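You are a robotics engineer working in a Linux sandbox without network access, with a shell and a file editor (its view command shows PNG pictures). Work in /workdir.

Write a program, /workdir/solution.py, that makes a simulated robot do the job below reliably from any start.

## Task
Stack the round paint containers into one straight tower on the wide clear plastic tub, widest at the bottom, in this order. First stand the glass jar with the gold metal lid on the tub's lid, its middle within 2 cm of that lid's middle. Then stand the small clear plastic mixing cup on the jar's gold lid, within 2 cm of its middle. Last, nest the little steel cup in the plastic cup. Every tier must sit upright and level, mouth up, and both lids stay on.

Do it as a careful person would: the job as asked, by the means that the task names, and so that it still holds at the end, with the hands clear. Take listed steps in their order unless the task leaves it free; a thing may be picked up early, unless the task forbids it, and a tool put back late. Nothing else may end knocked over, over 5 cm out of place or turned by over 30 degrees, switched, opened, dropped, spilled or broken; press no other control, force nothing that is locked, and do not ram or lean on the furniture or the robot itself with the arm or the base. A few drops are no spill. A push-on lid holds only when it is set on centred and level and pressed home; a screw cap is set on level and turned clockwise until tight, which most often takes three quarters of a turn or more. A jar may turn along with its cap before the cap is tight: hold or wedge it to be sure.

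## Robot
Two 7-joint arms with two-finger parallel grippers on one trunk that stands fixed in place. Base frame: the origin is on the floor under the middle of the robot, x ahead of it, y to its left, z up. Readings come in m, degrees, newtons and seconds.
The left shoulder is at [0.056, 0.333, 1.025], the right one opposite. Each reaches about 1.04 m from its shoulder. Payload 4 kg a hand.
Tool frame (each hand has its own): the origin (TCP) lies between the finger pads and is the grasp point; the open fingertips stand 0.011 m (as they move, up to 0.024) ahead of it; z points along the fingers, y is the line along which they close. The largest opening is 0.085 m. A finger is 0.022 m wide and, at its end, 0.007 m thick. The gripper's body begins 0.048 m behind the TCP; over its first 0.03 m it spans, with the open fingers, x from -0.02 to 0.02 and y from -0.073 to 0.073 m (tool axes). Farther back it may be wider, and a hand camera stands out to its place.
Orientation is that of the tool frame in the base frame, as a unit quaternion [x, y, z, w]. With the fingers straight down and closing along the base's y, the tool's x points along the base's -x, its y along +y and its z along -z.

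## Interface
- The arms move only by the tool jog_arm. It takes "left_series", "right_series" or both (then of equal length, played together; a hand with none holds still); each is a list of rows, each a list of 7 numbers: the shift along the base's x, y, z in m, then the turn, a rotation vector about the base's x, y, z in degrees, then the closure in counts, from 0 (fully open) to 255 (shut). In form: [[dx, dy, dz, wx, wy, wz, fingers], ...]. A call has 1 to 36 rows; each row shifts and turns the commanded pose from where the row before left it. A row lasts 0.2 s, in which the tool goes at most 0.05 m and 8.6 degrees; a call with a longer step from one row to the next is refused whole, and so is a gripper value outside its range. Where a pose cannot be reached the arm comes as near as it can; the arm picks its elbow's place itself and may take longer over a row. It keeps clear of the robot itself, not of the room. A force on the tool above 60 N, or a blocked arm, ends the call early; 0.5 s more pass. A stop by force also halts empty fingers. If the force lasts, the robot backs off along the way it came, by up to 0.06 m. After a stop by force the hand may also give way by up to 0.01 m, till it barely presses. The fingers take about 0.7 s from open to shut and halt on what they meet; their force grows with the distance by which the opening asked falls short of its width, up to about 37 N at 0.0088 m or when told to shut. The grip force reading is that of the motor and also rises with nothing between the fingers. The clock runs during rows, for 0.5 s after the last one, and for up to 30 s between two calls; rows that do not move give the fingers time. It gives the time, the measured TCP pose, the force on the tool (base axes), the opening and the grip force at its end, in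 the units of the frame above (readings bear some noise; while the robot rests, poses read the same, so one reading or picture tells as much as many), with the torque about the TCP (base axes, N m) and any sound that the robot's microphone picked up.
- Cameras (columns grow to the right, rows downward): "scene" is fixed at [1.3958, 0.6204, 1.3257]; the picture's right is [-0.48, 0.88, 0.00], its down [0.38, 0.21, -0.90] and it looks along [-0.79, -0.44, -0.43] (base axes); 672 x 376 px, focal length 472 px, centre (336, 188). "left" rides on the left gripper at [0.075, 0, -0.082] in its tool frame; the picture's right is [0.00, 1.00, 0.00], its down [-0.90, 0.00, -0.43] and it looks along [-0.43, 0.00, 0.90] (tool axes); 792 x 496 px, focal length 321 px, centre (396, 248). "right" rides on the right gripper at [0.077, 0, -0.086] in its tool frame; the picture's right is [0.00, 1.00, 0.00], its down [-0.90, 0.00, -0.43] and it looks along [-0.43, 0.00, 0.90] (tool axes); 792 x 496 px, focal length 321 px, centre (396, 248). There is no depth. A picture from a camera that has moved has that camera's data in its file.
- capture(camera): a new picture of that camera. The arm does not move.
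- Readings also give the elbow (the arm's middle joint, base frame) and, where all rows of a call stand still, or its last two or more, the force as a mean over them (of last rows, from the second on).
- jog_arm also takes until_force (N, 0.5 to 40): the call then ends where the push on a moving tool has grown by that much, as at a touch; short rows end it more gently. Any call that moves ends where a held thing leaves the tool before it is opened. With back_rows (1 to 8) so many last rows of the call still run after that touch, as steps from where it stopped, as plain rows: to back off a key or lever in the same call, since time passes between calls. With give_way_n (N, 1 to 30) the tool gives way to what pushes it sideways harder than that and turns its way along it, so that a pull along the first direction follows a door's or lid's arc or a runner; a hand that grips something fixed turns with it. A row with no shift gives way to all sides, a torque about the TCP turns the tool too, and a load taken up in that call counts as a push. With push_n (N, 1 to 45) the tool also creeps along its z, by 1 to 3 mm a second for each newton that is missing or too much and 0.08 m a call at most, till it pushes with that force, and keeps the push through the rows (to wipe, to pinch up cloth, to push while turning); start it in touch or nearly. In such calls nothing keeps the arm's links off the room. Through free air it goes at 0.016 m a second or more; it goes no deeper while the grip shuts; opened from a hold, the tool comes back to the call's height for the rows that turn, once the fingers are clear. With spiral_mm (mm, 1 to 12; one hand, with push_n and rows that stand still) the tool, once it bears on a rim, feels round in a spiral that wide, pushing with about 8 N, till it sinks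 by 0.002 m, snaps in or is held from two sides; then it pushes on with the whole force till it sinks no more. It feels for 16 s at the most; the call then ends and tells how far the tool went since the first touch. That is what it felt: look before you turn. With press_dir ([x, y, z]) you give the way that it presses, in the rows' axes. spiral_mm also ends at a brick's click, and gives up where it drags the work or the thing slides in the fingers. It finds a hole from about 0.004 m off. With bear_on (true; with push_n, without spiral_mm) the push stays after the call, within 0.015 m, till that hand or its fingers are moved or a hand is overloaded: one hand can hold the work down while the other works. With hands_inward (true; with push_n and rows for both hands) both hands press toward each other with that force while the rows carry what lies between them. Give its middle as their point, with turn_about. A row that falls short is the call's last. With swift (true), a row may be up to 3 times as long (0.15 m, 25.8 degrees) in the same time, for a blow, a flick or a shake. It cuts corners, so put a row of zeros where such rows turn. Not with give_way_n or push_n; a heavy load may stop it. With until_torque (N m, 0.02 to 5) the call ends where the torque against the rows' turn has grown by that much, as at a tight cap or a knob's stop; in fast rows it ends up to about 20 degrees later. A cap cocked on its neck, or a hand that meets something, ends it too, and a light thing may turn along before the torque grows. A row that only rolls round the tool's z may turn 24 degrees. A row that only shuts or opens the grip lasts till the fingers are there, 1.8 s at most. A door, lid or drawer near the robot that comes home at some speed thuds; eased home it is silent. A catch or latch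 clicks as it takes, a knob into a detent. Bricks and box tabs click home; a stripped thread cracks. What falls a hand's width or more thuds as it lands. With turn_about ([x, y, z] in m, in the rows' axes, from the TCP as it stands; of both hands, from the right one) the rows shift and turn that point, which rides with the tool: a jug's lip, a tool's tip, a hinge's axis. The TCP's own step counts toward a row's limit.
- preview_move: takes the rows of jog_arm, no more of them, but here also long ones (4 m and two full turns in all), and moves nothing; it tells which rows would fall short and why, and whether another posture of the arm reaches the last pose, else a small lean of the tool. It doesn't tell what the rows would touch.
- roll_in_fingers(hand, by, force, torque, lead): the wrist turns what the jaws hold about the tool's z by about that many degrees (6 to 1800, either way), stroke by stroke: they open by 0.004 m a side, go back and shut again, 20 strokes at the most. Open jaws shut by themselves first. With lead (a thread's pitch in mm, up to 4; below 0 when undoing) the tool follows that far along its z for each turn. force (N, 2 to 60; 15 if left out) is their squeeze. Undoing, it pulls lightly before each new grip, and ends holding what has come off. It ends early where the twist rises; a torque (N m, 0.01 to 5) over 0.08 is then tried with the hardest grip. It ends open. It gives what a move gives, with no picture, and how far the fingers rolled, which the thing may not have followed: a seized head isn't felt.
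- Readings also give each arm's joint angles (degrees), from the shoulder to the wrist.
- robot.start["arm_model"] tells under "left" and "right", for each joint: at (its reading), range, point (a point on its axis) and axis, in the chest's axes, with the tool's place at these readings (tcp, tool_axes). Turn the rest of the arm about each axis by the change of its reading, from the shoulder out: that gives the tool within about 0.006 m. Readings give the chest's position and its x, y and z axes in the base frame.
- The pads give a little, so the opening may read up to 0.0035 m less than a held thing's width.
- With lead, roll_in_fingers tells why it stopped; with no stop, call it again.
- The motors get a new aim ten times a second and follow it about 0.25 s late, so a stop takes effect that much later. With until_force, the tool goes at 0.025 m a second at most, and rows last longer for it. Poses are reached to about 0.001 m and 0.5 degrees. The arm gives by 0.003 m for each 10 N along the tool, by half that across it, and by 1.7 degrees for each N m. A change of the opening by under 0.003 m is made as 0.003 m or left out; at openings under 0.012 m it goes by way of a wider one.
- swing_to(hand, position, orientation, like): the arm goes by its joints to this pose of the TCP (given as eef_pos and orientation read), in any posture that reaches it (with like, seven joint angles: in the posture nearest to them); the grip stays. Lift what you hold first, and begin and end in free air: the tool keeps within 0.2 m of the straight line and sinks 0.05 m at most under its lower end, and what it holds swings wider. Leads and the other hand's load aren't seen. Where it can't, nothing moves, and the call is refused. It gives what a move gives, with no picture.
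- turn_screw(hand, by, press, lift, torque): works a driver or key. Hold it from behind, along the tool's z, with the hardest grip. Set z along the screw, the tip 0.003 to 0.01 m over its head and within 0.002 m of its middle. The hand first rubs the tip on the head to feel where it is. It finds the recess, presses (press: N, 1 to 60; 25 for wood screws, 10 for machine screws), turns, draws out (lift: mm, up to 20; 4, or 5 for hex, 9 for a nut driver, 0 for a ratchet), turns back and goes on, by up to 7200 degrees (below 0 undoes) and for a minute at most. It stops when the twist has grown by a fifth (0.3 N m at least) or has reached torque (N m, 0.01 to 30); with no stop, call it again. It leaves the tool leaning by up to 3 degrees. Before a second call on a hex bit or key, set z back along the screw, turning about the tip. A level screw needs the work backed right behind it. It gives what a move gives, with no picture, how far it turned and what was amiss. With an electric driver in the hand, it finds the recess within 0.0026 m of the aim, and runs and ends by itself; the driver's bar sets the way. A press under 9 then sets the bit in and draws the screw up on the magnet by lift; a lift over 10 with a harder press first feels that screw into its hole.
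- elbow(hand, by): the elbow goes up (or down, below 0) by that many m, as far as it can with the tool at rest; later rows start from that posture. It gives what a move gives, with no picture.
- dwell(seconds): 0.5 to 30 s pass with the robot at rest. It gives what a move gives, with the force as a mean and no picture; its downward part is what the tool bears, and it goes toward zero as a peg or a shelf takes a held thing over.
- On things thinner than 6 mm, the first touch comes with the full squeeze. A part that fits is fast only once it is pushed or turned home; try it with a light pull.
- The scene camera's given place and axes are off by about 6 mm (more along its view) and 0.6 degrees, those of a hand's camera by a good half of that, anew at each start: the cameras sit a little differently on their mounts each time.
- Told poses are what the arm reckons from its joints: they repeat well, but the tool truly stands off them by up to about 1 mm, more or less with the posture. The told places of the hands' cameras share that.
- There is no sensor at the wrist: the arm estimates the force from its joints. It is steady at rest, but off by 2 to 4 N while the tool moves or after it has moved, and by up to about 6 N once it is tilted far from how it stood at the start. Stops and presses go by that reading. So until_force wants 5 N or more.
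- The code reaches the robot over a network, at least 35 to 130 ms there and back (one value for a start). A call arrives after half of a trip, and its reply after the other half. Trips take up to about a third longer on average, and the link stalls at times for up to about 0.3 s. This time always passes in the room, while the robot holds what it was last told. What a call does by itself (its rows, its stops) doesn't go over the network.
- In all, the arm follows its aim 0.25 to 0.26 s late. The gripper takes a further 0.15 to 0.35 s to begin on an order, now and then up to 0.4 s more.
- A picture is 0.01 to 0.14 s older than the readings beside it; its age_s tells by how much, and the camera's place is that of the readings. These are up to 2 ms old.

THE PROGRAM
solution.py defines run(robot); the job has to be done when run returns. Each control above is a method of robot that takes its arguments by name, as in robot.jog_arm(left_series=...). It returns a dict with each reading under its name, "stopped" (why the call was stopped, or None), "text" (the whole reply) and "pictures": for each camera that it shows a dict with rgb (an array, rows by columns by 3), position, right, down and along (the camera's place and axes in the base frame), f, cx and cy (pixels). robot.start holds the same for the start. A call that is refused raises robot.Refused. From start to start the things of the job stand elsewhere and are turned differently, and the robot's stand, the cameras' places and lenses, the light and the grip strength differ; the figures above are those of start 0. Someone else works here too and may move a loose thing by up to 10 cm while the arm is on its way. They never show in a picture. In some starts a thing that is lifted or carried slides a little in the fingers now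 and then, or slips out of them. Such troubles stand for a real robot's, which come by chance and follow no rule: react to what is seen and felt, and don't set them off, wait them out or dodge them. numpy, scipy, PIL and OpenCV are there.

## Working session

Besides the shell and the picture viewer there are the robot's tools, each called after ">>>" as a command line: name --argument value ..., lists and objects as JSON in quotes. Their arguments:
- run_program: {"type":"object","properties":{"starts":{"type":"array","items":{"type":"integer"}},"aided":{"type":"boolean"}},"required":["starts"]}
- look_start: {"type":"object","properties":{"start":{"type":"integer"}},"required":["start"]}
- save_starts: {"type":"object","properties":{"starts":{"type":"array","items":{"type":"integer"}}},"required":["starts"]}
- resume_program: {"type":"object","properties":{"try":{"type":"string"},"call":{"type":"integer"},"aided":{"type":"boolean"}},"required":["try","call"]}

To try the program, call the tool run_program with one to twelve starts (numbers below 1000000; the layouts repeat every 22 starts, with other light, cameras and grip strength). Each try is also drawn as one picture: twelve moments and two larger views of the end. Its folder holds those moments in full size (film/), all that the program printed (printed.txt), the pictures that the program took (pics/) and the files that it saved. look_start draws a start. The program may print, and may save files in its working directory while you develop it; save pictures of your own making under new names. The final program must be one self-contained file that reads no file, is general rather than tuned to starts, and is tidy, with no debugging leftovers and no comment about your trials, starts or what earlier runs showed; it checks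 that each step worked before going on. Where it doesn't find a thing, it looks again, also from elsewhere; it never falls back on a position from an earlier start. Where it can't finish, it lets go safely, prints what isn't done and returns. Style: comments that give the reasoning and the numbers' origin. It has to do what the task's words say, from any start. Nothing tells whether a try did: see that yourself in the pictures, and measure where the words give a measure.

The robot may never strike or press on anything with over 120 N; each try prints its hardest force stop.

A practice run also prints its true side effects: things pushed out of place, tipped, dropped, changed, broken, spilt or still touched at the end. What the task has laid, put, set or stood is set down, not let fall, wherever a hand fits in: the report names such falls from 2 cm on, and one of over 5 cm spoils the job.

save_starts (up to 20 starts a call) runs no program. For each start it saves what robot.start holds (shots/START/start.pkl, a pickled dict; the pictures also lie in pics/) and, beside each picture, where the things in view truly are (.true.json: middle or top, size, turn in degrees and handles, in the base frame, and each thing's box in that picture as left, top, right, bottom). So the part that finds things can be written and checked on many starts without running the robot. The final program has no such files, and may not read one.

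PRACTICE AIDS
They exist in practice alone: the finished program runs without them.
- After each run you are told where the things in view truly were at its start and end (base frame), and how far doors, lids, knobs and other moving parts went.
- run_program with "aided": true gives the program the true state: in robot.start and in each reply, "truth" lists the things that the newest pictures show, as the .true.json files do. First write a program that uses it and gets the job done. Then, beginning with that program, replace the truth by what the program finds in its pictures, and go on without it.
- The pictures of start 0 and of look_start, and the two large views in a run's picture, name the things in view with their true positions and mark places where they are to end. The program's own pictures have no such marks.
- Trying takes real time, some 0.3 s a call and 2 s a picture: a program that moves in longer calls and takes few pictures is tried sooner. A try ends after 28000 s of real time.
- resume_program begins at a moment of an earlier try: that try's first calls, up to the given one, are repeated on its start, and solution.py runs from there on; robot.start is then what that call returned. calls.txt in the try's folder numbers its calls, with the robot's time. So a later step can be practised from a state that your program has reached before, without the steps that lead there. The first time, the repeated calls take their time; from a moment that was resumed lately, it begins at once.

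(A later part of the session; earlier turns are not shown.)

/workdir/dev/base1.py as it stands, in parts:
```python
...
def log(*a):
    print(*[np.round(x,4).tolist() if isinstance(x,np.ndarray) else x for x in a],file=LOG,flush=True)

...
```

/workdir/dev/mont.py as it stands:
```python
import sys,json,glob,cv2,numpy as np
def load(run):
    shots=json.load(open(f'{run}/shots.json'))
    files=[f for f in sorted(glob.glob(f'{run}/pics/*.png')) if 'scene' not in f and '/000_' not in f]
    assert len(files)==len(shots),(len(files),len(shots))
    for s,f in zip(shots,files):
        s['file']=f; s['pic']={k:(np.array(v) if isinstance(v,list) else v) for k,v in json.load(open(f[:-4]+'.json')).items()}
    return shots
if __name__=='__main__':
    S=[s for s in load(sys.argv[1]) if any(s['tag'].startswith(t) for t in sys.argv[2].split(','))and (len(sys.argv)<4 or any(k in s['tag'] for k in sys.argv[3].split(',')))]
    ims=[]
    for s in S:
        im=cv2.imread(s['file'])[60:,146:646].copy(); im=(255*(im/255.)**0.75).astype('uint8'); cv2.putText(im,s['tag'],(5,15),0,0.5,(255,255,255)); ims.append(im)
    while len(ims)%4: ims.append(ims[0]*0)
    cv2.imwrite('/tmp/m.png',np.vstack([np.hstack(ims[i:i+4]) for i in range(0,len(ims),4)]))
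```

View /workdir/runs/007_start32/film.png

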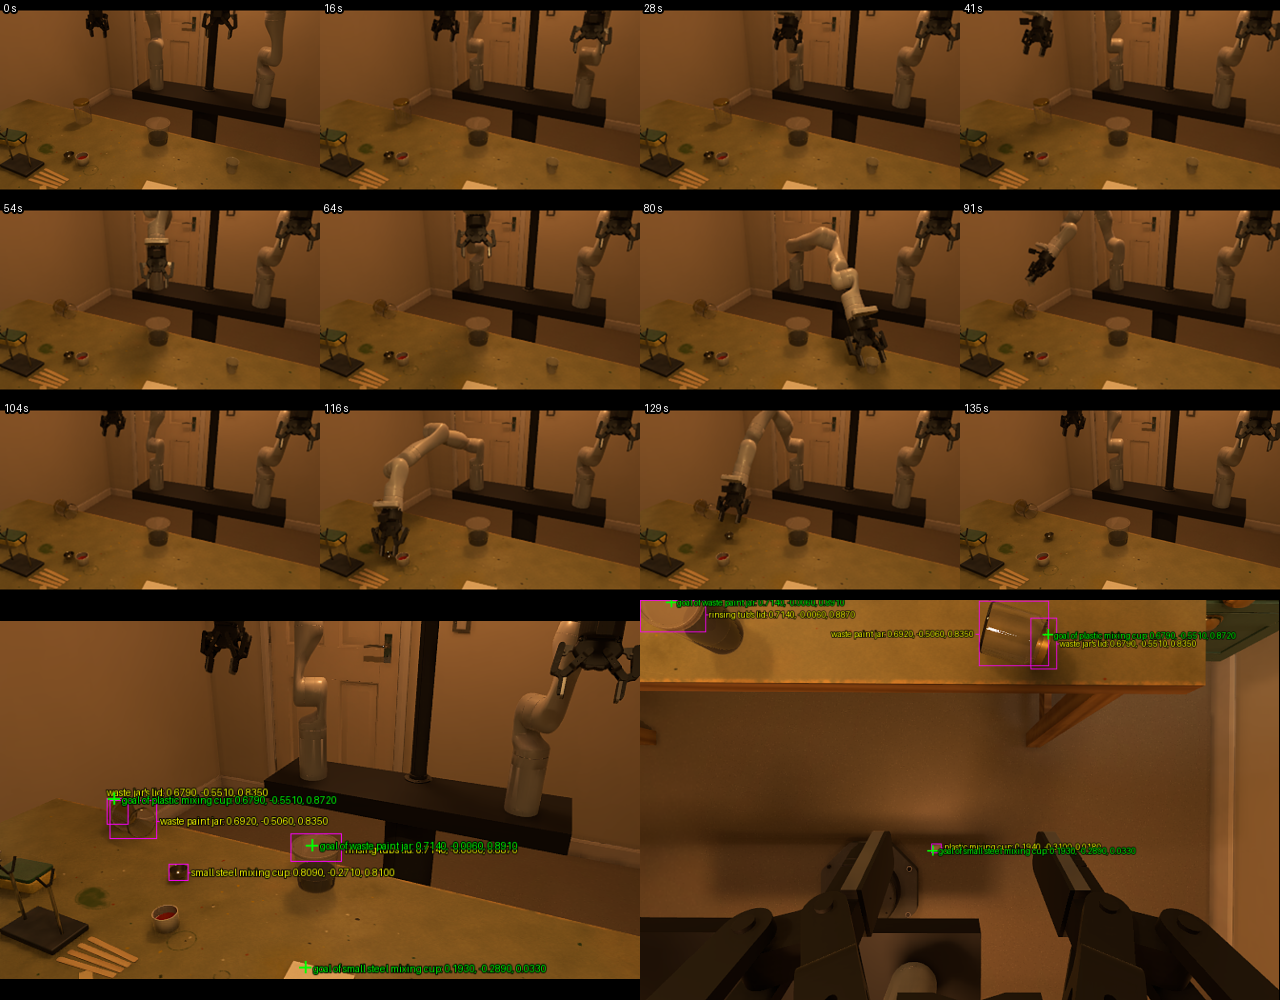

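```bash
cd /workdir; cat > dev/held.py <<'E'
import sys,json,numpy as np
for run in sys.argv[1:]:
    S=json.load(open(run+'/shots.json'))
    for name in ["waste jar's lid","plastic mixing cup","small steel mixing cup"]:
        out=[]
        for s in S:
            if s['tag'].endswith(name) and s['tag'].split()[0] in('at','shut','lift','before','over','down','open'):
                t=[t for t in s['truth'] if t['name']==name]
                if not t: continue
                t=t[0]; d=(np.array(t['centre'])-s['pos'])*1000; R=np.array(s['rot']); o=np.cross(R[:,1],[0,0,1.]); o=-o
                out.append(f"{s['tag'][:2]}({d@o:.0f},{d@R[:,1]:.0f},{d[2]:.0f})t{t['tilt']} {s['opening']*1000:.0f}")
        print(run[-2:],name[:3],' '.join(out))
E
python3 dev/held.py runs/007_start{22,23,25,26,27,30,41}; grep -h MOVED runs/007*/log.txt
```

```text
22 was at(1,1,19)t0 85 sh(1,0,19)t0 72 li(1,-0,19)t0 72 be(0,-0,18)t0 72 ov(0,0,19)t0 72 do(0,-1,19)t0 72 op(0,-1,19)t0 85
22 pla at(5,1,-23)t0 70 sh(5,-1,-23)t0 42 li(5,-0,-23)t0 42 be(5,-0,-23)t0 42 ov(5,0,-24)t0 42 do(6,-0,-24)t0 42 op(6,-0,-23)t0 70
22 sma at(12,1,-23)t0 65 sh(12,-0,-24)t0 37 li(12,-0,-23)t0 37 be(12,-0,-23)t0 37 ov(11,-1,-22)t0 37 do(11,-0,-24)t0 37 op(13,10,-34)t6 66
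23 was at(1,0,20)t0 85 sh(1,0,20)t0 70 li(0,0,20)t0 70 be(1,0,20)t0 70 ov(0,-0,20)t0 70 do(1,0,19)t0 70 op(1,0,19)t0 85
23 pla at(4,0,-24)t0 70 sh(5,1,-25)t0 41 li(5,1,-24)t0 41 be(5,1,-24)t1 41 ov(4,1,-25)t0 41 do(5,0,-25)t0 41 op(4,-0,-24)t0 70
23 sma at(5,1,-27)t0 65 sh(6,-1,-27)t0 37 li(5,-1,-27)t0 37 be(5,-0,-26)t0 37 ov(6,-1,-27)t0 37 do(5,-1,-27)t0 37 op(6,2,-34)t2 66
25 was at(1,-0,20)t0 85 sh(1,-0,19)t0 71 li(1,-0,20)t0 71 be(1,-0,20)t0 71 ov(2,-0,20)t0 71 do(1,0,19)t0 71 op(1,0,19)t0 85
25 pla at(5,-1,-23)t0 70 sh(6,0,-24)t1 41 li(3,1,-25)t2 40 be(3,3,-23)t8 39 ov(3,3,-22)t8 40 do(3,3,-23)t8 40 op(4,6,-22)t0 70
25 sma at(5,0,-27)t0 65 sh(4,1,-28)t0 35 li(5,1,-27)t0 35 be(5,0,-27)t1 35 ov(5,-0,-27)t1 35 do(5,-0,-27)t1 35 op(6,0,-34)t5 65
26 was at(1,-0,19)t0 85 sh(0,-0,18)t0 72 li(0,0,18)t0 72 be(2,-0,18)t0 71 ov(1,-1,18)t0 71 do(1,-1,17)t0 71 op(1,-1,17)t0 85
26 pla at(4,0,-24)t0 70 sh(4,-0,-24)t0 40 li(3,0,-24)t0 40 be(4,-1,-22)t5 40 ov(3,-3,-21)t7 40 do(4,-2,-22)t7 40 op(4,-5,-24)t0 71
26 sma at(9,1,-26)t0 65 sh(10,-0,-25)t1 37 li(10,-0,-25)t1 37 be(9,1,-27)t0 37 ov(9,1,-27)t0 37 do(9,0,-27)t0 37 op(11,2,-34)t4 66
27 was at(-0,-0,20)t0 85 sh(-1,0,19)t0 71 li(-1,0,19)t0 71 be(-2,0,19)t0 71 ov(-1,-0,19)t0 71 do(-1,-0,19)t0 71 op(-1,-0,19)t0 85
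27 pla at(4,-0,-24)t0 70 sh(4,-0,-24)t0 41 li(4,-0,-25)t0 41 be(5,0,-24)t0 41 ov(4,0,-24)t0 41 do(4,0,-24)t0 41 op(4,-0,-24)t0 70
27 sma at(5,1,-28)t0 65 sh(4,-0,-27)t1 37 li(5,0,-28)t1 37 be(4,-0,-27)t2 36 ov(5,-0,-27)t2 36 do(5,-0,-27)t2 36 op(4,-0,-39)t4 65
30 was at(1,-1,19)t0 85 sh(1,-0,18)t0 71 li(0,-0,18)t0 71 be(1,1,19)t0 71 ov(1,0,19)t0 71 do(1,1,18)t0 71 op(1,1,18)t0 85
30 pla at(4,-1,-23)t0 70 sh(5,-1,-23)t0 41 li(4,-0,-23)t0 41 be(4,0,-23)t0 41 ov(5,-0,-23)t0 41 do(4,-0,-23)t0 41 op(4,-0,-21)t0 71
30 sma at(3,-1,-28)t0 66 sh(4,-0,-28)t0 36 li(4,0,-27)t0 36 be(4,-0,-27)t0 36 ov(3,0,-28)t0 36 do(3,-0,-27)t0 36 op(2,0,-40)t6 65
41 was at(-0,-1,20)t0 85 sh(-0,-1,19)t0 72 li(0,-0,20)t0 72 be(0,-1,20)t0 72 ov(0,-1,20)t0 72 do(0,-1,19)t0 72 op(0,-1,19)t0 85
41 pla at(8,-1,-19)t0 70 sh(8,-1,-20)t1 40 li(9,-1,-20)t1 40 be(9,-1,-19)t0 40 ov(9,-0,-19)t1 40 do(9,-0,-19)t0 40 op(9,-1,-17)t0 70
41 sma at(5,0,-29)t0 65 sh(5,-0,-29)t0 37 li(6,-1,-29)t0 37 be(5,-1,-29)t0 37 ov(5,-0,-28)t0 37 do(5,-1,-29)t0 37 op(4,-1,-41)t6 65
MOVED late [-0.067, -0.023, 0.0]
```

```bash
cd /workdir; grep -A12 "look over small" runs/007_start22/log.txt | sed -e "s/('rinsing t[^)]*)//; s/('waste[^)]*)//" | cut -c1-200 | head -11; python3 - <<'E'
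import sys; sys.path.insert(0,'dev')
from mont import *
S=[s for s in load('runs/007_start32') if s['tag']=='survey']
ims=[cv2.resize((255*(cv2.imread(s['file'])/255.)**0.75).astype('uint8'),None,fx=0.62,fy=0.62,interpolation=cv2.INTER_AREA) for s in S]
S=[s for s in load('runs/007_start22') if s['tag'].endswith('steel mixing cup') and s['tag'].split()[0] in ('near','over','down','open')]
im2=[cv2.imread(s['file'])[130:130+ims[0].shape[0],150:150+ims[0].shape[1]] for s in S]
cv2.imwrite('/tmp/m.png',np.vstack([np.hstack(ims[:4]),np.hstack(ims[4:]),np.hstack(im2)]))
E
```

```text
look over small steel mixing cup [, ('plastic m', [0.765, 0.063, 1.012], 0), , ('small ste', [0.764, 0.066, 1.061], 0)]
115.9 left [0.7531, 0.0699, 1.0579] open 0.0369 gf 16.4 F [-0.6, 1.6, 0.5] [40.3, 32.3, 31.7, 89.6, -73.5, 16.5, 63.7] None
   err mm [-0.8713, 1.3604, -2.0036] [-0.0079, -0.1489, 0.0744]
117.8 left [0.7533, 0.07, 1.0547] open 0.0369 gf 16.6 F [-0.9, 1.5, 2.1] [39.4, 32.3, 30.3, 89.9, -74.9, 15.7, 65.5] None
   err mm [-0.6713, 1.4604, -1.2036] [0.1201, -0.0153, 0.1353]
look down small steel mixing cup [, ('plastic m', [0.765, 0.063, 1.012], 0), , ('small ste', [0.764, 0.066, 1.031], 0)]
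119.3 left [0.753, 0.07, 1.0539] open 0.0655 gf 0.1 F [-0.5, 2.5, -0.6] [39.3, 32.3, 30.1, 90.0, -75.1, 15.6, 65.7] None
look open small steel mixing cup [, ('plastic m', [0.762, 0.057, 1.012], 0), , ('small ste', [0.762, 0.056, 1.02], 6)]
121.2 left [0.7527, 0.0701, 1.1135] open 0.0655 gf 0.0 F [-1.0, 2.3, -0.5] [46.3, 30.7, 42.2, 84.2, -60.4, 24.9, 47.8] None
   err mm [-1.2713, 1.5604, -2.4036] [0.0201, 0.0031, 0.0832]
look after small steel mixing cup [, ('plastic m', [0.762, 0.057, 1.012], 0), , ('small ste', [0.762, 0.056, 1.02], 6)]
```

View /tmp/m.png

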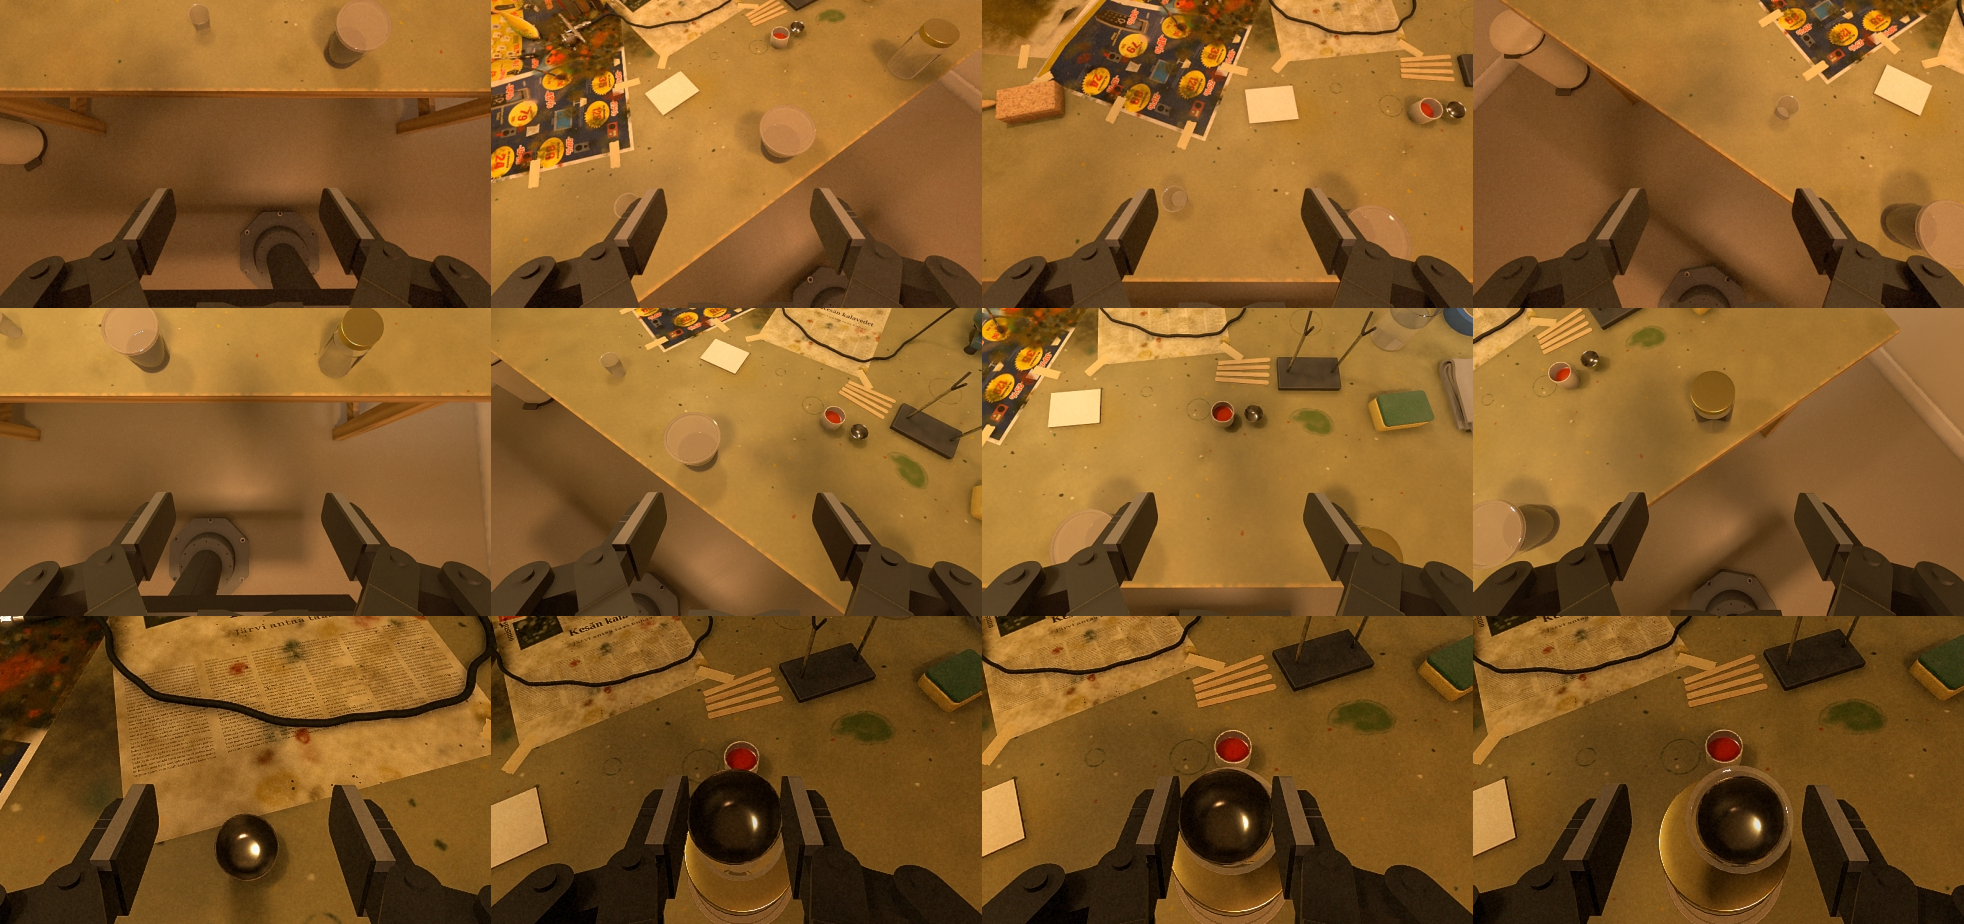

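```bash
cd /workdir; cat > dev/vis.py <<'E'
import cv2, numpy as np, itertools
from collections import namedtuple
from scipy.spatial.transform import Rotation as Rot
from scipy.optimize import least_squares
from scipy import ndimage
UP = np.array([0.0, 0.0, 1.0])
TABLE = 0.80
Kind = namedtuple("Kind", "name radius height")
TUB = Kind("rinsing tub's lid", 0.048, 0.088)
JAR = Kind("waste jar's lid", 0.035, 0.103)
CUP = Kind("plastic mixing cup", 0.021, 0.042)
STEEL = Kind("small steel mixing cup", 0.018, 0.021)
KINDS=(TUB,JAR,CUP,STEEL)

class View:
    def __init__(s, pic, tcp, rot, opening, mount):
        s.rgb = pic["rgb"].astype(np.float32)
        s.f, s.centre = pic["f"], np.array([pic["cx"], pic["cy"]]) - 0.5
        s.told_pos = np.array(pic["position"])
        s.told_axes = Rot.from_matrix(np.column_stack([pic["right"], pic["down"], pic["along"]])).as_matrix()
        s.tcp, s.rot, s.opening = tcp, rot, opening
        s.mount(mount)
        s.free = s.free_mask()
    def mount(s, m):
        s.pos = s.told_pos + s.told_axes @ m[:3]
        s.axes = s.told_axes @ Rot.from_rotvec(m[3:]).as_matrix()
    def project(s, P):
        c = (P - s.pos) @ s.axes
        return s.centre + s.f * c[..., :2] / np.maximum(c[..., 2:], 1e-3)
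    def on_plane(s, px, z):
        ray = np.concatenate([(px - s.centre) / s.f, np.ones_like(px[..., :1])], -1) @ s.axes.T
        return s.pos + ray * (z - s.pos[2]) / ray[..., 2:]
    def free_mask(s):
        m = np.ones(s.rgb.shape[:2], np.uint8)
        h = s.opening / 2; tip = tip_ahead(s.opening)
        boxes = [((-0.012, 0.012), (h - 0.0005, h + 0.009), (tip - 0.04, tip + 0.001)),
                 ((-0.015, 0.015), (h + 0.004, h + 0.017), (tip - 0.06, tip - 0.012)),
                 ((-0.02, 0.02), (h + 0.003, h + 0.034), (-0.07, tip - 0.042)),
                 ((-0.02, 0.021), (0, 0.075), (-0.078, -0.05))]
        for (x, y, z), side in itertools.product(boxes, (1, -1)):
            P = s.tcp + np.array(list(itertools.product(x, y, z))) * [1, side, 1] @ s.rot.T
            cv2.fillConvexPoly(m, cv2.convexHull(np.round(s.project(P)).astype(np.int32)), 0)
        return m.astype(np.float32)
    def sample(s, P, img=None):
        u = s.project(P).astype(np.float32)
        return (cv2.remap(s.rgb if img is None else img, u, None, cv2.INTER_LINEAR, borderMode=cv2.BORDER_REPLICATE),
                cv2.remap(s.free, u, None, cv2.INTER_LINEAR) > 0.99)

def tip_ahead(opening):
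    return np.sqrt(0.057**2 - (opening / 2 - 0.005) ** 2) - 0.032

def grid(x0, x1, y0, y1, z, res):
    X, Y = np.meshgrid(np.arange(x0, x1, res), np.arange(y0, y1, res), indexing="ij")
    return np.dstack([X, Y, np.full_like(X, z)])
AREA = (0.36, 1.2, -0.7, 0.7)

def calibrate(views):
    """views: {hand: [View]}"""
    res = 0.001
    G = grid(*AREA, TABLE, res)
    allv = [(h, v) for h in views for v in views[h]]
    flat = []
    for h, v in allv:
        im, ok = v.sample(G)
        g = np.log(im.sum(2) + 30)
        g = cv2.GaussianBlur(g, (0, 0), 1.2) - cv2.GaussianBlur(g, (0, 0), 6)
        ok &= np.linalg.norm(G - v.pos, axis=2) < 0.62
        flat.append((g, cv2.erode(ok.astype(np.uint8), np.ones((51, 51), np.uint8), borderValue=0)))
    pairs = []
    w, r = 12, 12
    for i, j in itertools.combinations(range(len(allv)), 2):
        (a, ma), (b, mb) = flat[i], flat[j]
        pts = cv2.goodFeaturesToTrack(a, 60, 0.005, 20, mask=ma & mb, blockSize=7)
        A, B = [], []
        for c, rr in ([] if pts is None else pts[:, 0].astype(int)):
            m = cv2.matchTemplate(b[rr - w - r:rr + w + r + 1, c - w - r:c + w + r + 1], a[rr - w:rr + w + 1, c - w:c + w + 1], cv2.TM_CCOEFF_NORMED)
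            k = np.unravel_index(m.argmax(), m.shape)
            if m[k] > 0.8 and 0 < min(k) and max(k) < 2 * r:
                d = [k[0] + vertex(*m[k[0] - 1:k[0] + 2, k[1]]) - r, k[1] + vertex(*m[k[0], k[1] - 1:k[1] + 2]) - r, 0]
                A.append(G[rr, c]); B.append(G[rr, c] + res * np.array(d))
        if A:
            pairs.append((allv[i][1], allv[i][1].project(np.array(A)), allv[j][1], allv[j][1].project(np.array(B))))
    spread = np.tile([0.004] * 3 + [np.radians(0.4)] * 3, len(views))
    def misfit(x):
        for m, h in zip((x * spread).reshape(-1, 6), views):
            for v in views[h]: v.mount(m)
        return np.concatenate([((u.on_plane(p, TABLE) - v.on_plane(q, TABLE))[:, :2] / 0.0004).ravel() for u, p, v, q in pairs] + [x])
    f = least_squares(misfit, np.zeros(len(spread)), loss="soft_l1")
    f = least_squares(misfit, f.x, loss="cauchy")
    misfit(f.x)
    return dict(zip(views, (f.x * spread).reshape(-1, 6))), len(f.fun)//2, np.median(abs(f.fun))*0.4

def vertex(a, b, c):
    return 0.5 * (a - c) / min(a - 2 * b + c, -1e-9)
E
cat > dev/data.py <<'E'
import sys; sys.path.insert(0,'/workdir/dev')
from mont import load
from vis import *
def views_of(run,verbose=False):
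    S=load(run)
    for s in S:
        s['pic']['rgb']=cv2.imread(s['file'])[:,:,::-1]
        s['v']=View(s['pic'],np.array(s['pos']),np.array(s['rot']),s['opening'],np.zeros(6))
        s['T']={t['name']:t for t in s['truth'] or []}
    M,n,med=calibrate({h:[s['v'] for s in S if s['tag']=='survey' and s['cam']==h] for h in('left','right')})
    if verbose: print(run,n,round(med,2),*[np.round(np.r_[m[:3]*1000,np.degrees(m[3:])],2) for m in M.values()])
    for s in S: s['v'].mount(M[s['cam']]); s['v'].free=s['v'].free_mask()
    return S
def true_rim(s,k):
    t=s['T'].get(k.name)
    return None if t is None else np.array([*t['centre'][:2],t['foot_top_z'][1]])
E
cat > /tmp/t.py <<'E'
import sys,glob,time; sys.path.insert(0,'/workdir/dev')
from data import *
np.set_printoptions(suppress=True,linewidth=200)
rows=[]
for run in sorted(glob.glob('runs/007*')):
    t=time.time();S=views_of(run,True)
    if len(rows)<4:
      ims=[]
      for s in S:
        for k in KINDS:
            if s['tag'] in('close '+k.name,'shut '+k.name) or (k is TUB and s['tag']=='before '+JAR.name):
                c=true_rim(s,k);r=k.radius*1.4
                G=grid(c[0]-r,c[0]+r,c[1]-r,c[1]+r,c[2],2*r/280)[:280,:280]
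                im,ok=s['v'].sample(G);im=(255*(im/255)**0.7).astype('uint8');im[~ok]//=2; im[~ok,2]+=60
                for a in np.arange(0,6.28,0.15): cv2.circle(im,(int(140+100*np.cos(a)+.5),int(140+100*np.sin(a)+.5)),1,(0,255,255),-1)
                ims.append(im)
      rows.append(np.hstack(ims[:7]))
cv2.imwrite('/tmp/m.png',np.vstack(rows)[:,:,::-1])
E
python3 /tmp/t.py
```

```text
runs/007_start22 592 0.34 [ 1.03 -1.92  6.34 -0.1   0.03 -0.28] [ 0.6  -2.01 -4.49 -0.22 -0.01 -0.12]
runs/007_start23 764 0.27 [-3.22 -4.45  6.3  -0.    0.12  0.22] [ 1.85 -0.92 -0.76 -0.54  0.19 -0.04]
runs/007_start25 620 0.38 [ -5.25   3.79 -10.4   -0.24   0.41  -0.03] [ 2.86 -2.79  0.68 -0.19 -0.12  0.4 ]
runs/007_start26 490 0.42 [ 2.25 -4.14 -7.92 -0.11 -0.51  0.22] [-4.01  3.27  9.37 -0.01  0.1  -0.08]
runs/007_start27 1072 0.37 [-0.23 -1.47  8.34  0.14  0.2  -0.25] [ 1.77  1.2   2.39 -0.1  -0.16  0.05]
runs/007_start30 1025 0.48 [ 0.19 -5.1   3.83 -0.29  0.17 -0.13] [ 0.12 -1.82  1.06 -0.1  -0.11  0.22]
runs/007_start32 639 0.22 [-0.62  0.99  4.31  0.17 -0.08  0.09] [-2.65  1.55  5.97 -0.36  0.29 -0.23]
runs/007_start41 605 0.28 [ 4.07  2.53  0.87 -0.27 -0.25 -0.28] [ 1.56  1.42  2.36 -0.07 -0.15 -0.  ]
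```

View /tmp/m.png

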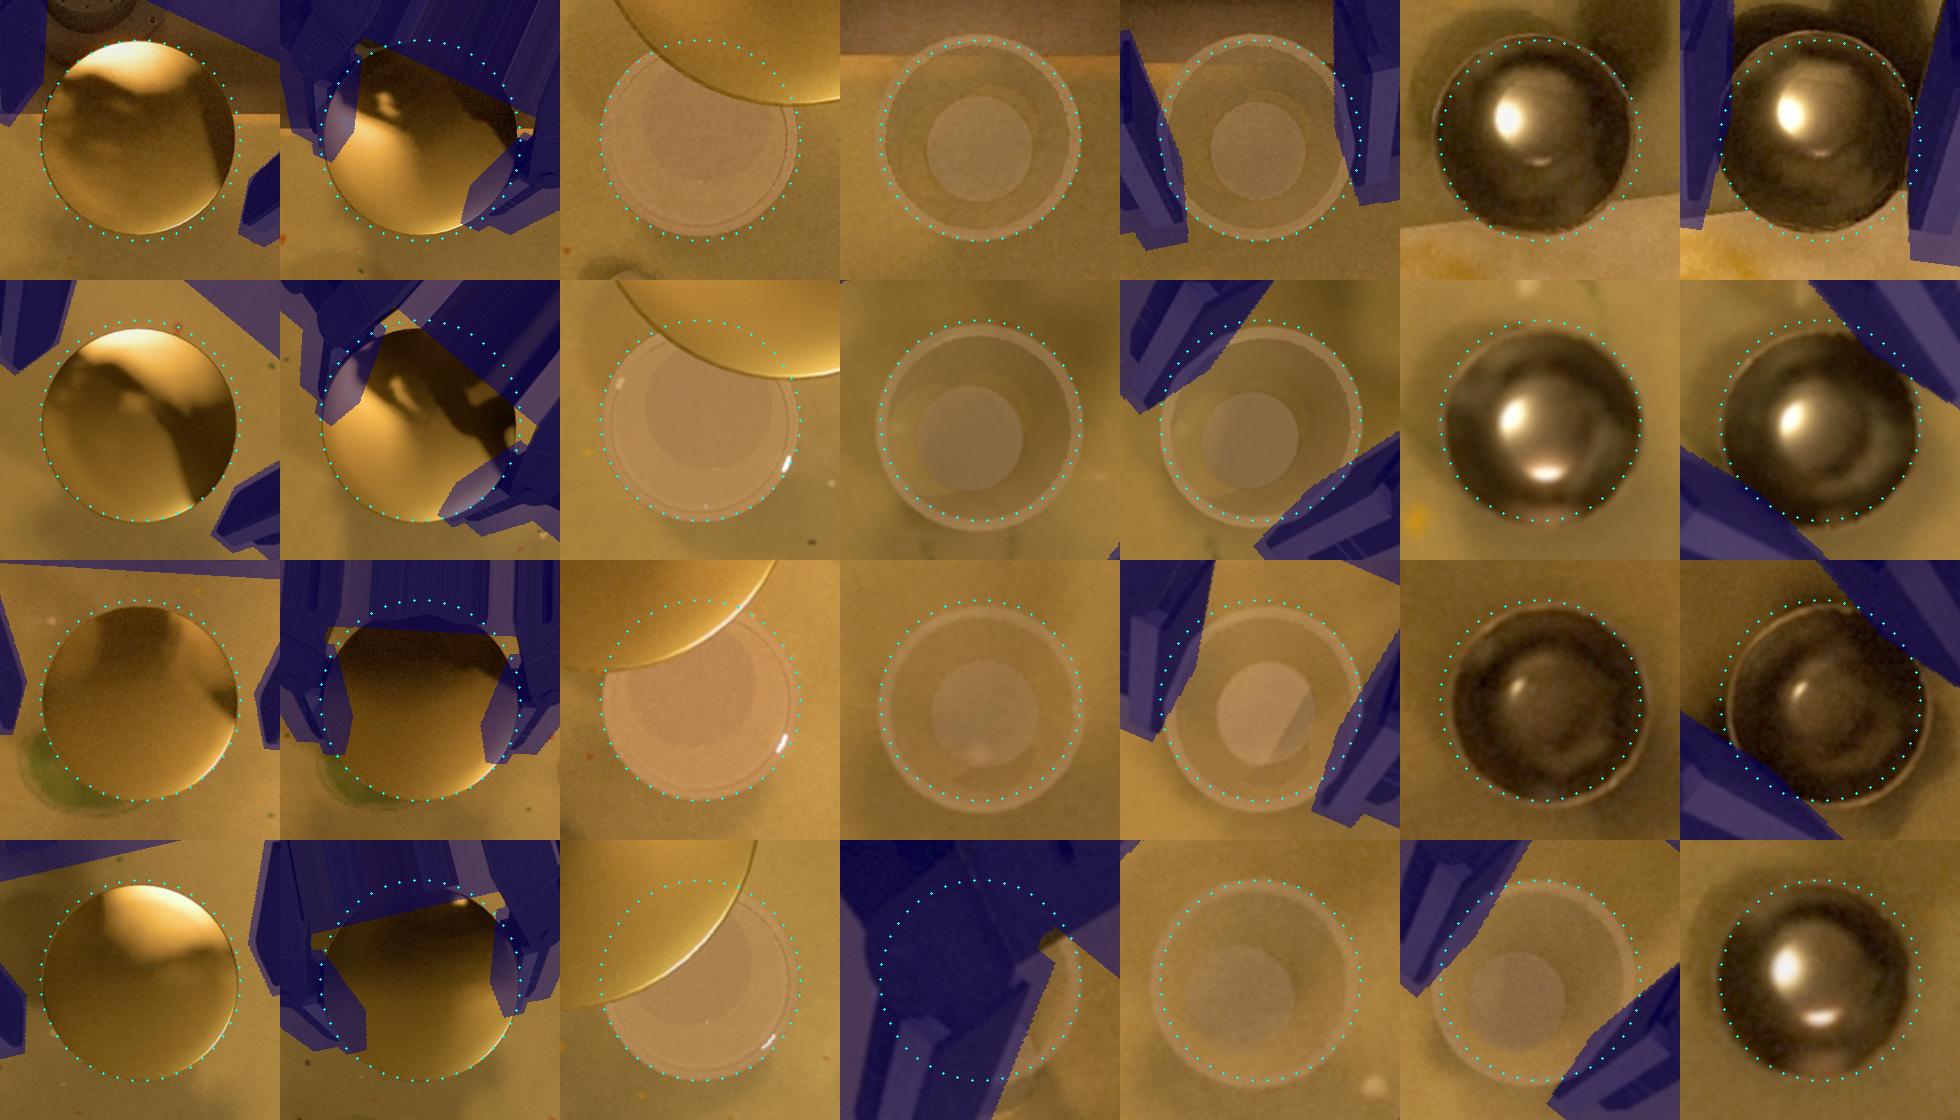

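```bash
cd /workdir; sed -i 's/spread = np.tile(\[0.004\] \* 3 + /spread = np.tile([0.004,0.004,0.007] + /' dev/vis.py; cat >> dev/vis.py <<'E'

EDGES = {TUB: (0.0475,), JAR: (0.0342,), CUP: (0.0191, 0.0217), STEEL: (0.0177,)}
def ring_kernel(radii, res):
    n = int(max(radii) / res) + 3
    X, Y = np.mgrid[-n:n + 1, -n:n + 1]
    k = sum(np.exp(-0.5 * ((np.hypot(X, Y) - r / res) / 0.7) ** 2) for r in radii)
    k /= k.sum()
    a = 2 * np.arctan2(Y, X)
    return [x.astype(np.float32) for x in (k, k * np.cos(a), k * np.sin(a))]

def rim_votes(view, kind, G, res):
    im, ok = view.sample(G)
    g = cv2.GaussianBlur(np.log(im + 25), (0, 0), 1.0)
    gx, gy = np.gradient(g, axis=(0, 1))
    energy = (gx * gx + gy * gy).sum(2)
    ok = cv2.erode(ok.astype(np.uint8), np.ones((5, 5), np.uint8)).astype(np.float32)
    if ok.sum() < 50: return np.zeros_like(ok), np.zeros_like(ok)
    floor = np.maximum(4 * np.median(energy[ok > 0]), 0.7*cv2.dilate(energy, np.ones((5,5),np.uint8)))
    w = ok / (energy + floor + 1e-12)
    k, kc, ks = ring_kernel(EDGES[kind], res)
    f = lambda a, b: cv2.filter2D(a, -1, b, borderType=cv2.BORDER_CONSTANT)
    return 1.7*(f(w * (gx * gx - gy * gy).sum(2), kc) + f(w * 2 * (gx * gy).sum(2), ks)), f(ok, k)

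def rim_map(views, kind, box, z, res):
    G = grid(*box, z, res)
    votes, seen = 0, 0
    for v in views:
        a, b = rim_votes(v, kind, G, res)
        w = np.clip(((z - v.pos[2]) / np.linalg.norm(G - v.pos, axis=2)) ** 2 * 2 - 0.6, 0, 1)
        votes, seen = votes + w * a, seen + w * b
    return G, votes / (seen + 0.2), seen

def peaks(G, score, res, n):
    top = np.argwhere((score == ndimage.maximum_filter(score, int(0.016 / res))) & (score > 0.05))
    out = []
    for i, j in sorted(top, key=lambda ij: -score[tuple(ij)]):
        if 0 < i < score.shape[0] - 1 and 0 < j < score.shape[1] - 1:
            out.append((score[i, j], G[i, j] + res * np.array([vertex(*score[i - 1:i + 2, j]), vertex(*score[i, j - 1:j + 2]), 0])))
            if len(out) == n: break
    return out

def tint(views, kind, c):
    """log colour inside the rim minus the bench's, median over views"""
    a = np.linspace(0, 2 * np.pi, 24, endpoint=False)
    ring = np.stack([np.cos(a), np.sin(a), 0 * a], -1)
    P = c + kind.radius * np.array([0.3, 0.5, 0.7, 0.85, 1.4, 1.7])[:, None, None] * ring
    out = []
    for v in views:
        im, ok = v.sample(P)
        if ok[:4].mean() > 0.6 and ok[4:].mean() > 0.3 and v.pos[2] - c[2] > 0.6 * np.linalg.norm(v.pos - c):
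            L = np.log(im + 5)
            ins = L[:4][ok[:4]]
            d = np.median(ins, 0) - np.median(L[4:][ok[4:]], 0)
            out.append([d[1], d[0] - d[1], d[2] - d[1], np.percentile(ins[:,0]-ins[:,1],90)-np.median((L[4:,:,0]-L[4:,:,1])[ok[4:]])])
    return np.median(out, 0) if out else np.full(4, np.nan)
E
cat > /tmp/t.py <<'E'
import sys,glob,time; sys.path.insert(0,'/workdir/dev')
from data import *
np.set_printoptions(suppress=True,linewidth=200,precision=2)
for run in sorted(glob.glob('runs/007*')):
    S=views_of(run); sv=[s for s in S if s['tag']=='survey']; V=[s['v'] for s in sv]
    for k in KINDS:
        c=[true_rim(s,k) for s in sv if true_rim(s,k) is not None][0]
        t=time.time();G,sc,seen=rim_map(V,k,AREA,TABLE+k.height,0.0015)
        P=peaks(G,sc,0.0015,4)
        print(run[-2:],k.name[:5],' | '.join(('*%.1f '%(np.linalg.norm(p-c)*1000) if np.linalg.norm(p-c)<0.01 else '')+'%.2f %s'%(s,tint(V,k,p)) for s,p in P[:3]))
print(time.time()-t)
E
python3 /tmp/t.py | sort -k2,2 -s
```

```text
4.3058624267578125
22 plast *2.6 0.40 [-0.05 -0.    0.2   0.02] | 0.29 [nan nan nan nan] | 0.27 [nan nan nan nan]
23 plast *1.0 0.38 [-0.08  0.    0.22  0.02] | 0.29 [-0.72  0.72  0.03  1.33] | 0.28 [nan nan nan nan]
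25 plast *2.1 0.39 [-0.09 -0.    0.2   0.02] | 0.27 [-0.66  0.49  0.08  1.29] | 0.24 [ 0.85  0.32 -1.53  0.63]
26 plast *0.8 0.41 [-0.09 -0.    0.16  0.02] | 0.24 [-0.53  0.58  0.13  1.4 ] | 0.24 [ 0.78  0.24 -1.75  0.52]
27 plast *0.6 0.41 [-0.09 -0.    0.1   0.02] | 0.31 [nan nan nan nan] | 0.27 [nan nan nan nan]
30 plast *1.7 0.38 [-0.12  0.02  0.14  0.02] | 0.26 [-0.55  0.5   0.06  1.35] | 0.26 [0.22 0.01 0.04 0.02]
32 plast *1.8 0.40 [-0.12  0.02  0.15  0.03] | 0.30 [0.19 0.01 0.03 0.01] | 0.29 [-0.51  0.34  0.24  1.31]
41 plast 0.39 [nan nan nan nan] | *3.0 0.36 [-0.08  0.    0.17  0.02] | 0.33 [-0.49  0.34  0.18  1.32]
22 rinsi *1.6 0.60 [0.06 0.03 0.32 0.04] | 0.23 [-0.21 -0.03  0.04  0.04] | 0.20 [-0.13 -0.01 -0.06  0.07]
23 rinsi *1.2 0.66 [0.03 0.02 0.32 0.04] | 0.27 [-0.13 -0.05  0.15  0.03] | 0.26 [-0.49 -0.06  0.29  0.06]
25 rinsi *1.0 0.58 [0.16 0.03 0.3  0.04] | 0.23 [-0.24  0.04 -0.16  0.07] | 0.22 [ 0.22 -0.01  0.09  0.01]
26 rinsi *0.3 0.66 [0.03 0.02 0.3  0.05] | 0.24 [nan nan nan nan] | 0.22 [nan nan nan nan]
27 rinsi *0.8 0.57 [0.09 0.01 0.34 0.03] | 0.33 [nan nan nan nan] | 0.29 [-0.5  -0.07  0.21  0.08]
30 rinsi *0.7 0.51 [0.13 0.03 0.29 0.04] | 0.29 [-0.33  0.02  0.12  0.08] | 0.28 [nan nan nan nan]
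32 rinsi *0.6 0.62 [0.03 0.02 0.3  0.04] | 0.36 [nan nan nan nan] | 0.27 [-0.35  0.06 -0.33  0.09]
41 rinsi *1.7 0.64 [0.09 0.02 0.29 0.03] | 0.37 [nan nan nan nan] | 0.26 [-0.48  0.02  0.1   0.02]
22 small *2.6 0.48 [-1.03  0.11 -0.03  0.23] | 0.35 [-0.92  1.18 -0.39  1.37] | 0.26 [ 0.84  0.02 -1.74  0.66]
23 small *1.2 0.52 [-0.85  0.08  0.01  0.16] | 0.43 [-0.97  1.3  -0.66  1.41] | 0.30 [nan nan nan nan]
25 small *0.5 0.50 [-0.77  0.04  0.1   0.16] | 0.42 [-0.93  1.29 -0.47  1.43] | 0.27 [-0.07  0.01  0.15  0.03]
26 small *0.8 0.47 [-0.85  0.07  0.07  0.16] | 0.39 [-1.01  1.14 -0.36  1.38] | 0.26 [-0.28  0.85 -0.09  0.98]
27 small *1.2 0.53 [-0.81  0.07  0.01  0.17] | 0.40 [-1.08  1.32 -0.62  1.46] | 0.34 [nan nan nan nan]
30 small *1.8 0.48 [-0.81  0.06  0.01  0.17] | 0.44 [-1.11  1.25 -0.54  1.47] | 0.27 [-0.02 -0.35  0.09 -0.34]
32 small *0.7 0.46 [-0.79  0.08  0.04  0.17] | 0.32 [-0.8   1.04 -0.4   1.29] | 0.32 [-1.04  1.04 -0.34  1.32]
41 small *1.8 0.53 [-0.9   0.07  0.05  0.16] | 0.35 [-1.06  1.   -0.25  1.34] | 0.34 [-0.75  1.03 -0.36  1.33]
22 waste *1.7 0.59 [ 0.13  0.06 -0.25  0.08] | 0.37 [-0.26 -0.04  0.18 -0.03] | 0.28 [-0.07 -0.02  0.12  0.04]
23 waste *1.2 0.60 [-0.06  0.05 -0.2   0.08] | 0.38 [-0.22 -0.04  0.15 -0.01] | 0.31 [-0.07 -0.05  0.09  0.02]
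25 waste *0.3 0.46 [ 0.2   0.06 -0.36  0.11] | 0.31 [-0.24 -0.03  0.2  -0.02] | 0.26 [-0.03 -0.01  0.07  0.03]
26 waste *0.2 0.58 [-0.04  0.06 -0.18  0.08] | 0.36 [-0.22 -0.05  0.19 -0.02] | 0.28 [-0.07 -0.01  0.07  0.03]
27 waste *1.3 0.54 [ 0.06  0.11 -0.33  0.1 ] | 0.31 [-0.2  -0.04  0.14  0.01] | 0.30 [-0.01 -0.04  0.04  0.01]
30 waste *0.7 0.55 [ 0.21  0.05 -0.42  0.08] | 0.34 [nan nan nan nan] | 0.32 [-0.21 -0.03  0.14  0.  ]
32 waste *0.5 0.53 [-0.36  0.06 -0.32  0.08] | 0.36 [nan nan nan nan] | 0.34 [nan nan nan nan]
41 waste *0.9 0.49 [-0.35  0.07 -0.34  0.08] | 0.33 [nan nan nan nan] | 0.33 [nan nan nan nan]
```

```bash
cd /workdir; cat >> dev/vis.py <<'E'

def fine(views, kind, near, reach=0.012, res=None):
    res = res or kind.radius / 45
    h = kind.radius + reach + 0.004
    G, sc, seen = rim_map(views, kind, (near[0]-h, near[0]+h, near[1]-h, near[1]+h), near[2], res)
    sc = sc * (np.linalg.norm(G - near, axis=2) < reach)
    P = peaks(G, sc, res, 1)
    return P[0] if P else (0, near)
E
cat > /tmp/t.py <<'E'
import sys,glob,time; sys.path.insert(0,'/workdir/dev')
from data import *
np.set_printoptions(suppress=True,linewidth=200,precision=2)
for run in sorted(glob.glob('runs/007*')):
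    S=views_of(run)
    for k,o in ((JAR,CUP),(CUP,STEEL),(STEEL,None),(TUB,JAR)):
        out=[]
        for s in S:
            w=s['tag'].split()[0]
            if (s['tag'].endswith(k.name) and w in('high','near','close','at','after')) or (o and s['tag']=='before '+o.name):
                c=true_rim(s,k)
                if c is None: continue
                sc,p=fine([s['v']],k,c); e=(p-c)*1000; y=s['v'].rot[:,1]; x=np.cross([0,0,1.],y)
                out.append(f"{w[:2]} {sc:.2f}({e@x:4.1f},{e@y:4.1f})")
        print(run[-2:],s['cam'][0],k.name[:5],' '.join(out))
E
python3 /tmp/t.py | sort -k3,3 -s
```

```text
22 l plast hi 0.59(-0.8, 0.6) ne 0.59(-0.7, 0.6) cl 0.62(-0.7, 0.5) at 0.64(-0.7, 0.5) af 0.56(-1.1, 1.3) be 0.43(-1.5, 1.0)
23 r plast hi 0.65( 0.8,-0.9) ne 0.64( 1.4,-1.0) cl 0.64( 1.2,-1.0) at 0.65( 1.4,-1.1) af 0.65( 1.1, 0.0) be 0.47( 1.1, 1.0)
25 r plast hi 0.62( 0.9,-1.2) ne 0.65( 1.5,-1.0) cl 0.64( 1.6,-1.0) at 0.64( 1.6,-1.1) af 0.60( 1.2,-1.5) be 0.54( 0.5, 0.1)
26 l plast hi 0.41( 1.1, 0.8) ne 0.57( 1.8, 0.8) cl 0.35( 1.0,-0.2) ne 0.56( 1.4, 0.3) cl 0.54( 1.3, 0.6) at 0.59( 1.3, 0.4) af 0.51( 1.3, 0.8) be 0.49( 0.7,-0.0)
27 l plast hi 0.60(-1.7,-0.8) ne 0.62(-1.7,-0.8) cl 0.65(-1.6,-0.9) at 0.66(-1.6,-0.9) af 0.61(-1.2,-1.0) be 0.57(-1.6,-1.0)
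30 l plast hi 0.66(-0.6, 0.5) ne 0.65(-0.1, 1.1) cl 0.64( 0.1, 1.0) at 0.64( 0.1, 1.1) af 0.58( 0.1, 0.8) be 0.55(-0.0, 0.8)
32 r plast hi 0.51(-0.5, 0.8) ne 0.61(-0.1, 1.1) cl 0.63(-0.2, 1.0) at 0.65(-0.3, 1.0) af 0.00( 0.0, 0.0) be 0.00( 0.0, 0.0)
41 r plast hi 0.62( 1.4,-0.1) ne 0.55( 1.0, 0.7) cl 0.53( 1.0, 0.4) at 0.49( 0.7, 0.6) af 0.56( 0.7, 1.8) be 0.52(-0.5, 2.1)
22 l rinsi be 0.42(-1.3, 1.1)
23 r rinsi be 0.44( 1.1,-0.5)
25 r rinsi be 0.44( 0.4, 0.2)
26 l rinsi be 0.40( 0.4, 0.6)
27 l rinsi be 0.52(-1.9,-0.8)
30 l rinsi be 0.43(-2.5, 0.5)
32 r rinsi be 0.60( 0.0, 0.9)
41 r rinsi be 0.43(-0.8, 1.7)
22 l small hi 0.62(-0.7, 1.3) ne 0.58(-0.6, 1.1) cl 0.53(-0.6, 1.4) at 0.47(-1.0, 1.7) af 0.59(-1.1, 0.6)
23 r small hi 0.61( 0.5, 1.2) ne 0.58( 1.2, 0.8) cl 0.58( 1.4, 0.9) at 0.56( 1.2, 0.8) af 0.71( 2.0, 0.9)
25 r small hi 0.65( 0.8,-0.5) ne 0.53( 1.9,-0.3) cl 0.51( 1.7,-0.4) at 0.53( 1.1,-0.0) af 0.62( 0.2, 0.3)
26 l small hi 0.57(-0.2, 0.4) ne 0.51( 0.3, 0.8) cl 0.47( 0.7, 1.1) at 0.50( 0.4, 1.5) af 0.69( 0.6,-0.2)
27 l small hi 0.58(-0.3,-1.0) ne 0.58(-0.5,-1.3) cl 0.50(-0.3,-0.8) at 0.47(-0.3,-1.0) af 0.60(-0.0,-0.5)
30 l small hi 0.63(-0.4, 0.5) ne 0.60( 0.2, 0.7) cl 0.57( 0.2, 0.7) at 0.49( 0.1, 0.8) af 0.65( 1.0,-0.3)
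32 r small hi 0.58( 0.5, 0.8) ne 0.54( 0.3, 1.1) cl 0.52( 0.1, 0.9) at 0.53(-0.1, 1.1) af 0.55(-0.6, 0.5)
41 r small hi 0.63(-1.3, 1.4) ne 0.59(-1.2, 1.5) cl 0.55(-0.9, 1.4) at 0.47(-0.9, 1.3) af 0.60( 0.2, 2.1)
22 l waste hi 0.52(-1.1, 1.1) ne 0.53(-0.3, 1.0) cl 0.51(-0.2, 1.3) at 0.41(-1.6, 0.5) af 0.55( 0.1, 1.2) be 0.50(-0.3, 1.6)
23 r waste hi 0.53( 1.8,-0.8) ne 0.56( 1.8,-0.8) cl 0.57( 1.9,-0.7) at 0.48( 0.8,-1.1) af 0.57( 1.5,-0.8) be 0.57( 1.3,-0.2)
25 r waste hi 0.51( 0.3,-0.1) ne 0.52( 0.9, 0.2) cl 0.53( 1.1, 0.0) at 0.47( 1.1,-0.1) af 0.52( 1.4,-0.3) be 0.50( 0.9,-1.5)
26 l waste hi 0.49( 0.6, 0.4) ne 0.52( 0.9, 0.4) cl 0.51( 1.1, 0.1) at 0.49( 1.1, 0.1) af 0.55( 0.9, 0.6) be 0.53( 1.4, 0.8)
27 l waste hi 0.53(-2.3,-1.9) ne 0.51(-1.3,-1.2) cl 0.49(-1.4,-1.1) at 0.43(-2.6,-1.0) af 0.54(-1.5,-0.9) be 0.54(-1.6,-0.9)
30 l waste hi 0.56(-1.0, 0.4) ne 0.51(-0.5, 0.1) cl 0.39(-0.3, 0.1) at 0.37(-1.7, 1.8) af 0.50(-0.7,-0.0) be 0.56( 0.3, 1.1)
32 r waste hi 0.49( 1.3, 0.5) ne 0.52( 0.9, 0.5) cl 0.57( 1.2, 0.3) at 0.47( 0.9, 0.6) af 0.00( 0.0, 0.0) be 0.00( 0.0, 0.0)
41 r waste hi 0.46( 0.0, 1.7) ne 0.54( 0.4, 0.6) cl 0.61( 0.5, 0.9) at 0.47( 0.2, 0.8) af 0.56( 0.6, 1.6) be 0.50( 0.9, 1.0)
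```

```bash
cd /workdir; cat > /tmp/t.py <<'E'
import sys,glob,time; sys.path.insert(0,'/workdir/dev')
from data import *
ims=[]
for run in sorted(glob.glob('runs/007*'))[:4]:
    S=views_of(run)
    for h in('left','right'):
        V=[s['v'] for s in S if s['tag']=='survey' and s['cam']==h]
        im=np.mean([v.rgb for v in V],0); v=V[0]
        im=(255*(im/160).clip(0,1)**0.7).astype('uint8')[270:440,200:600]; im=cv2.resize(im,None,fx=2.5,fy=2.5,interpolation=cv2.INTER_CUBIC)
        hh=v.opening/2;t=tip_ahead(v.opening)
        for sd in(1,-1):
            for P in itertools.product((-0.011,0.011),(hh*sd,(hh+0.007)*sd),(t,t-0.0375)):
                u=(v.project(v.tcp+v.rot@P)-[200,270]+0.5)*2.5-0.5
                cv2.circle(im,tuple(np.round(u).astype(int)),2,(0,255,255),-1)
        ims.append(im[:,:])
cv2.imwrite('/tmp/m.png',np.vstack([np.hstack(ims[i:i+2]) for i in range(0,6,2)])[:,:,::-1])
E
python3 /tmp/t.py
```

```text
(no output)
```

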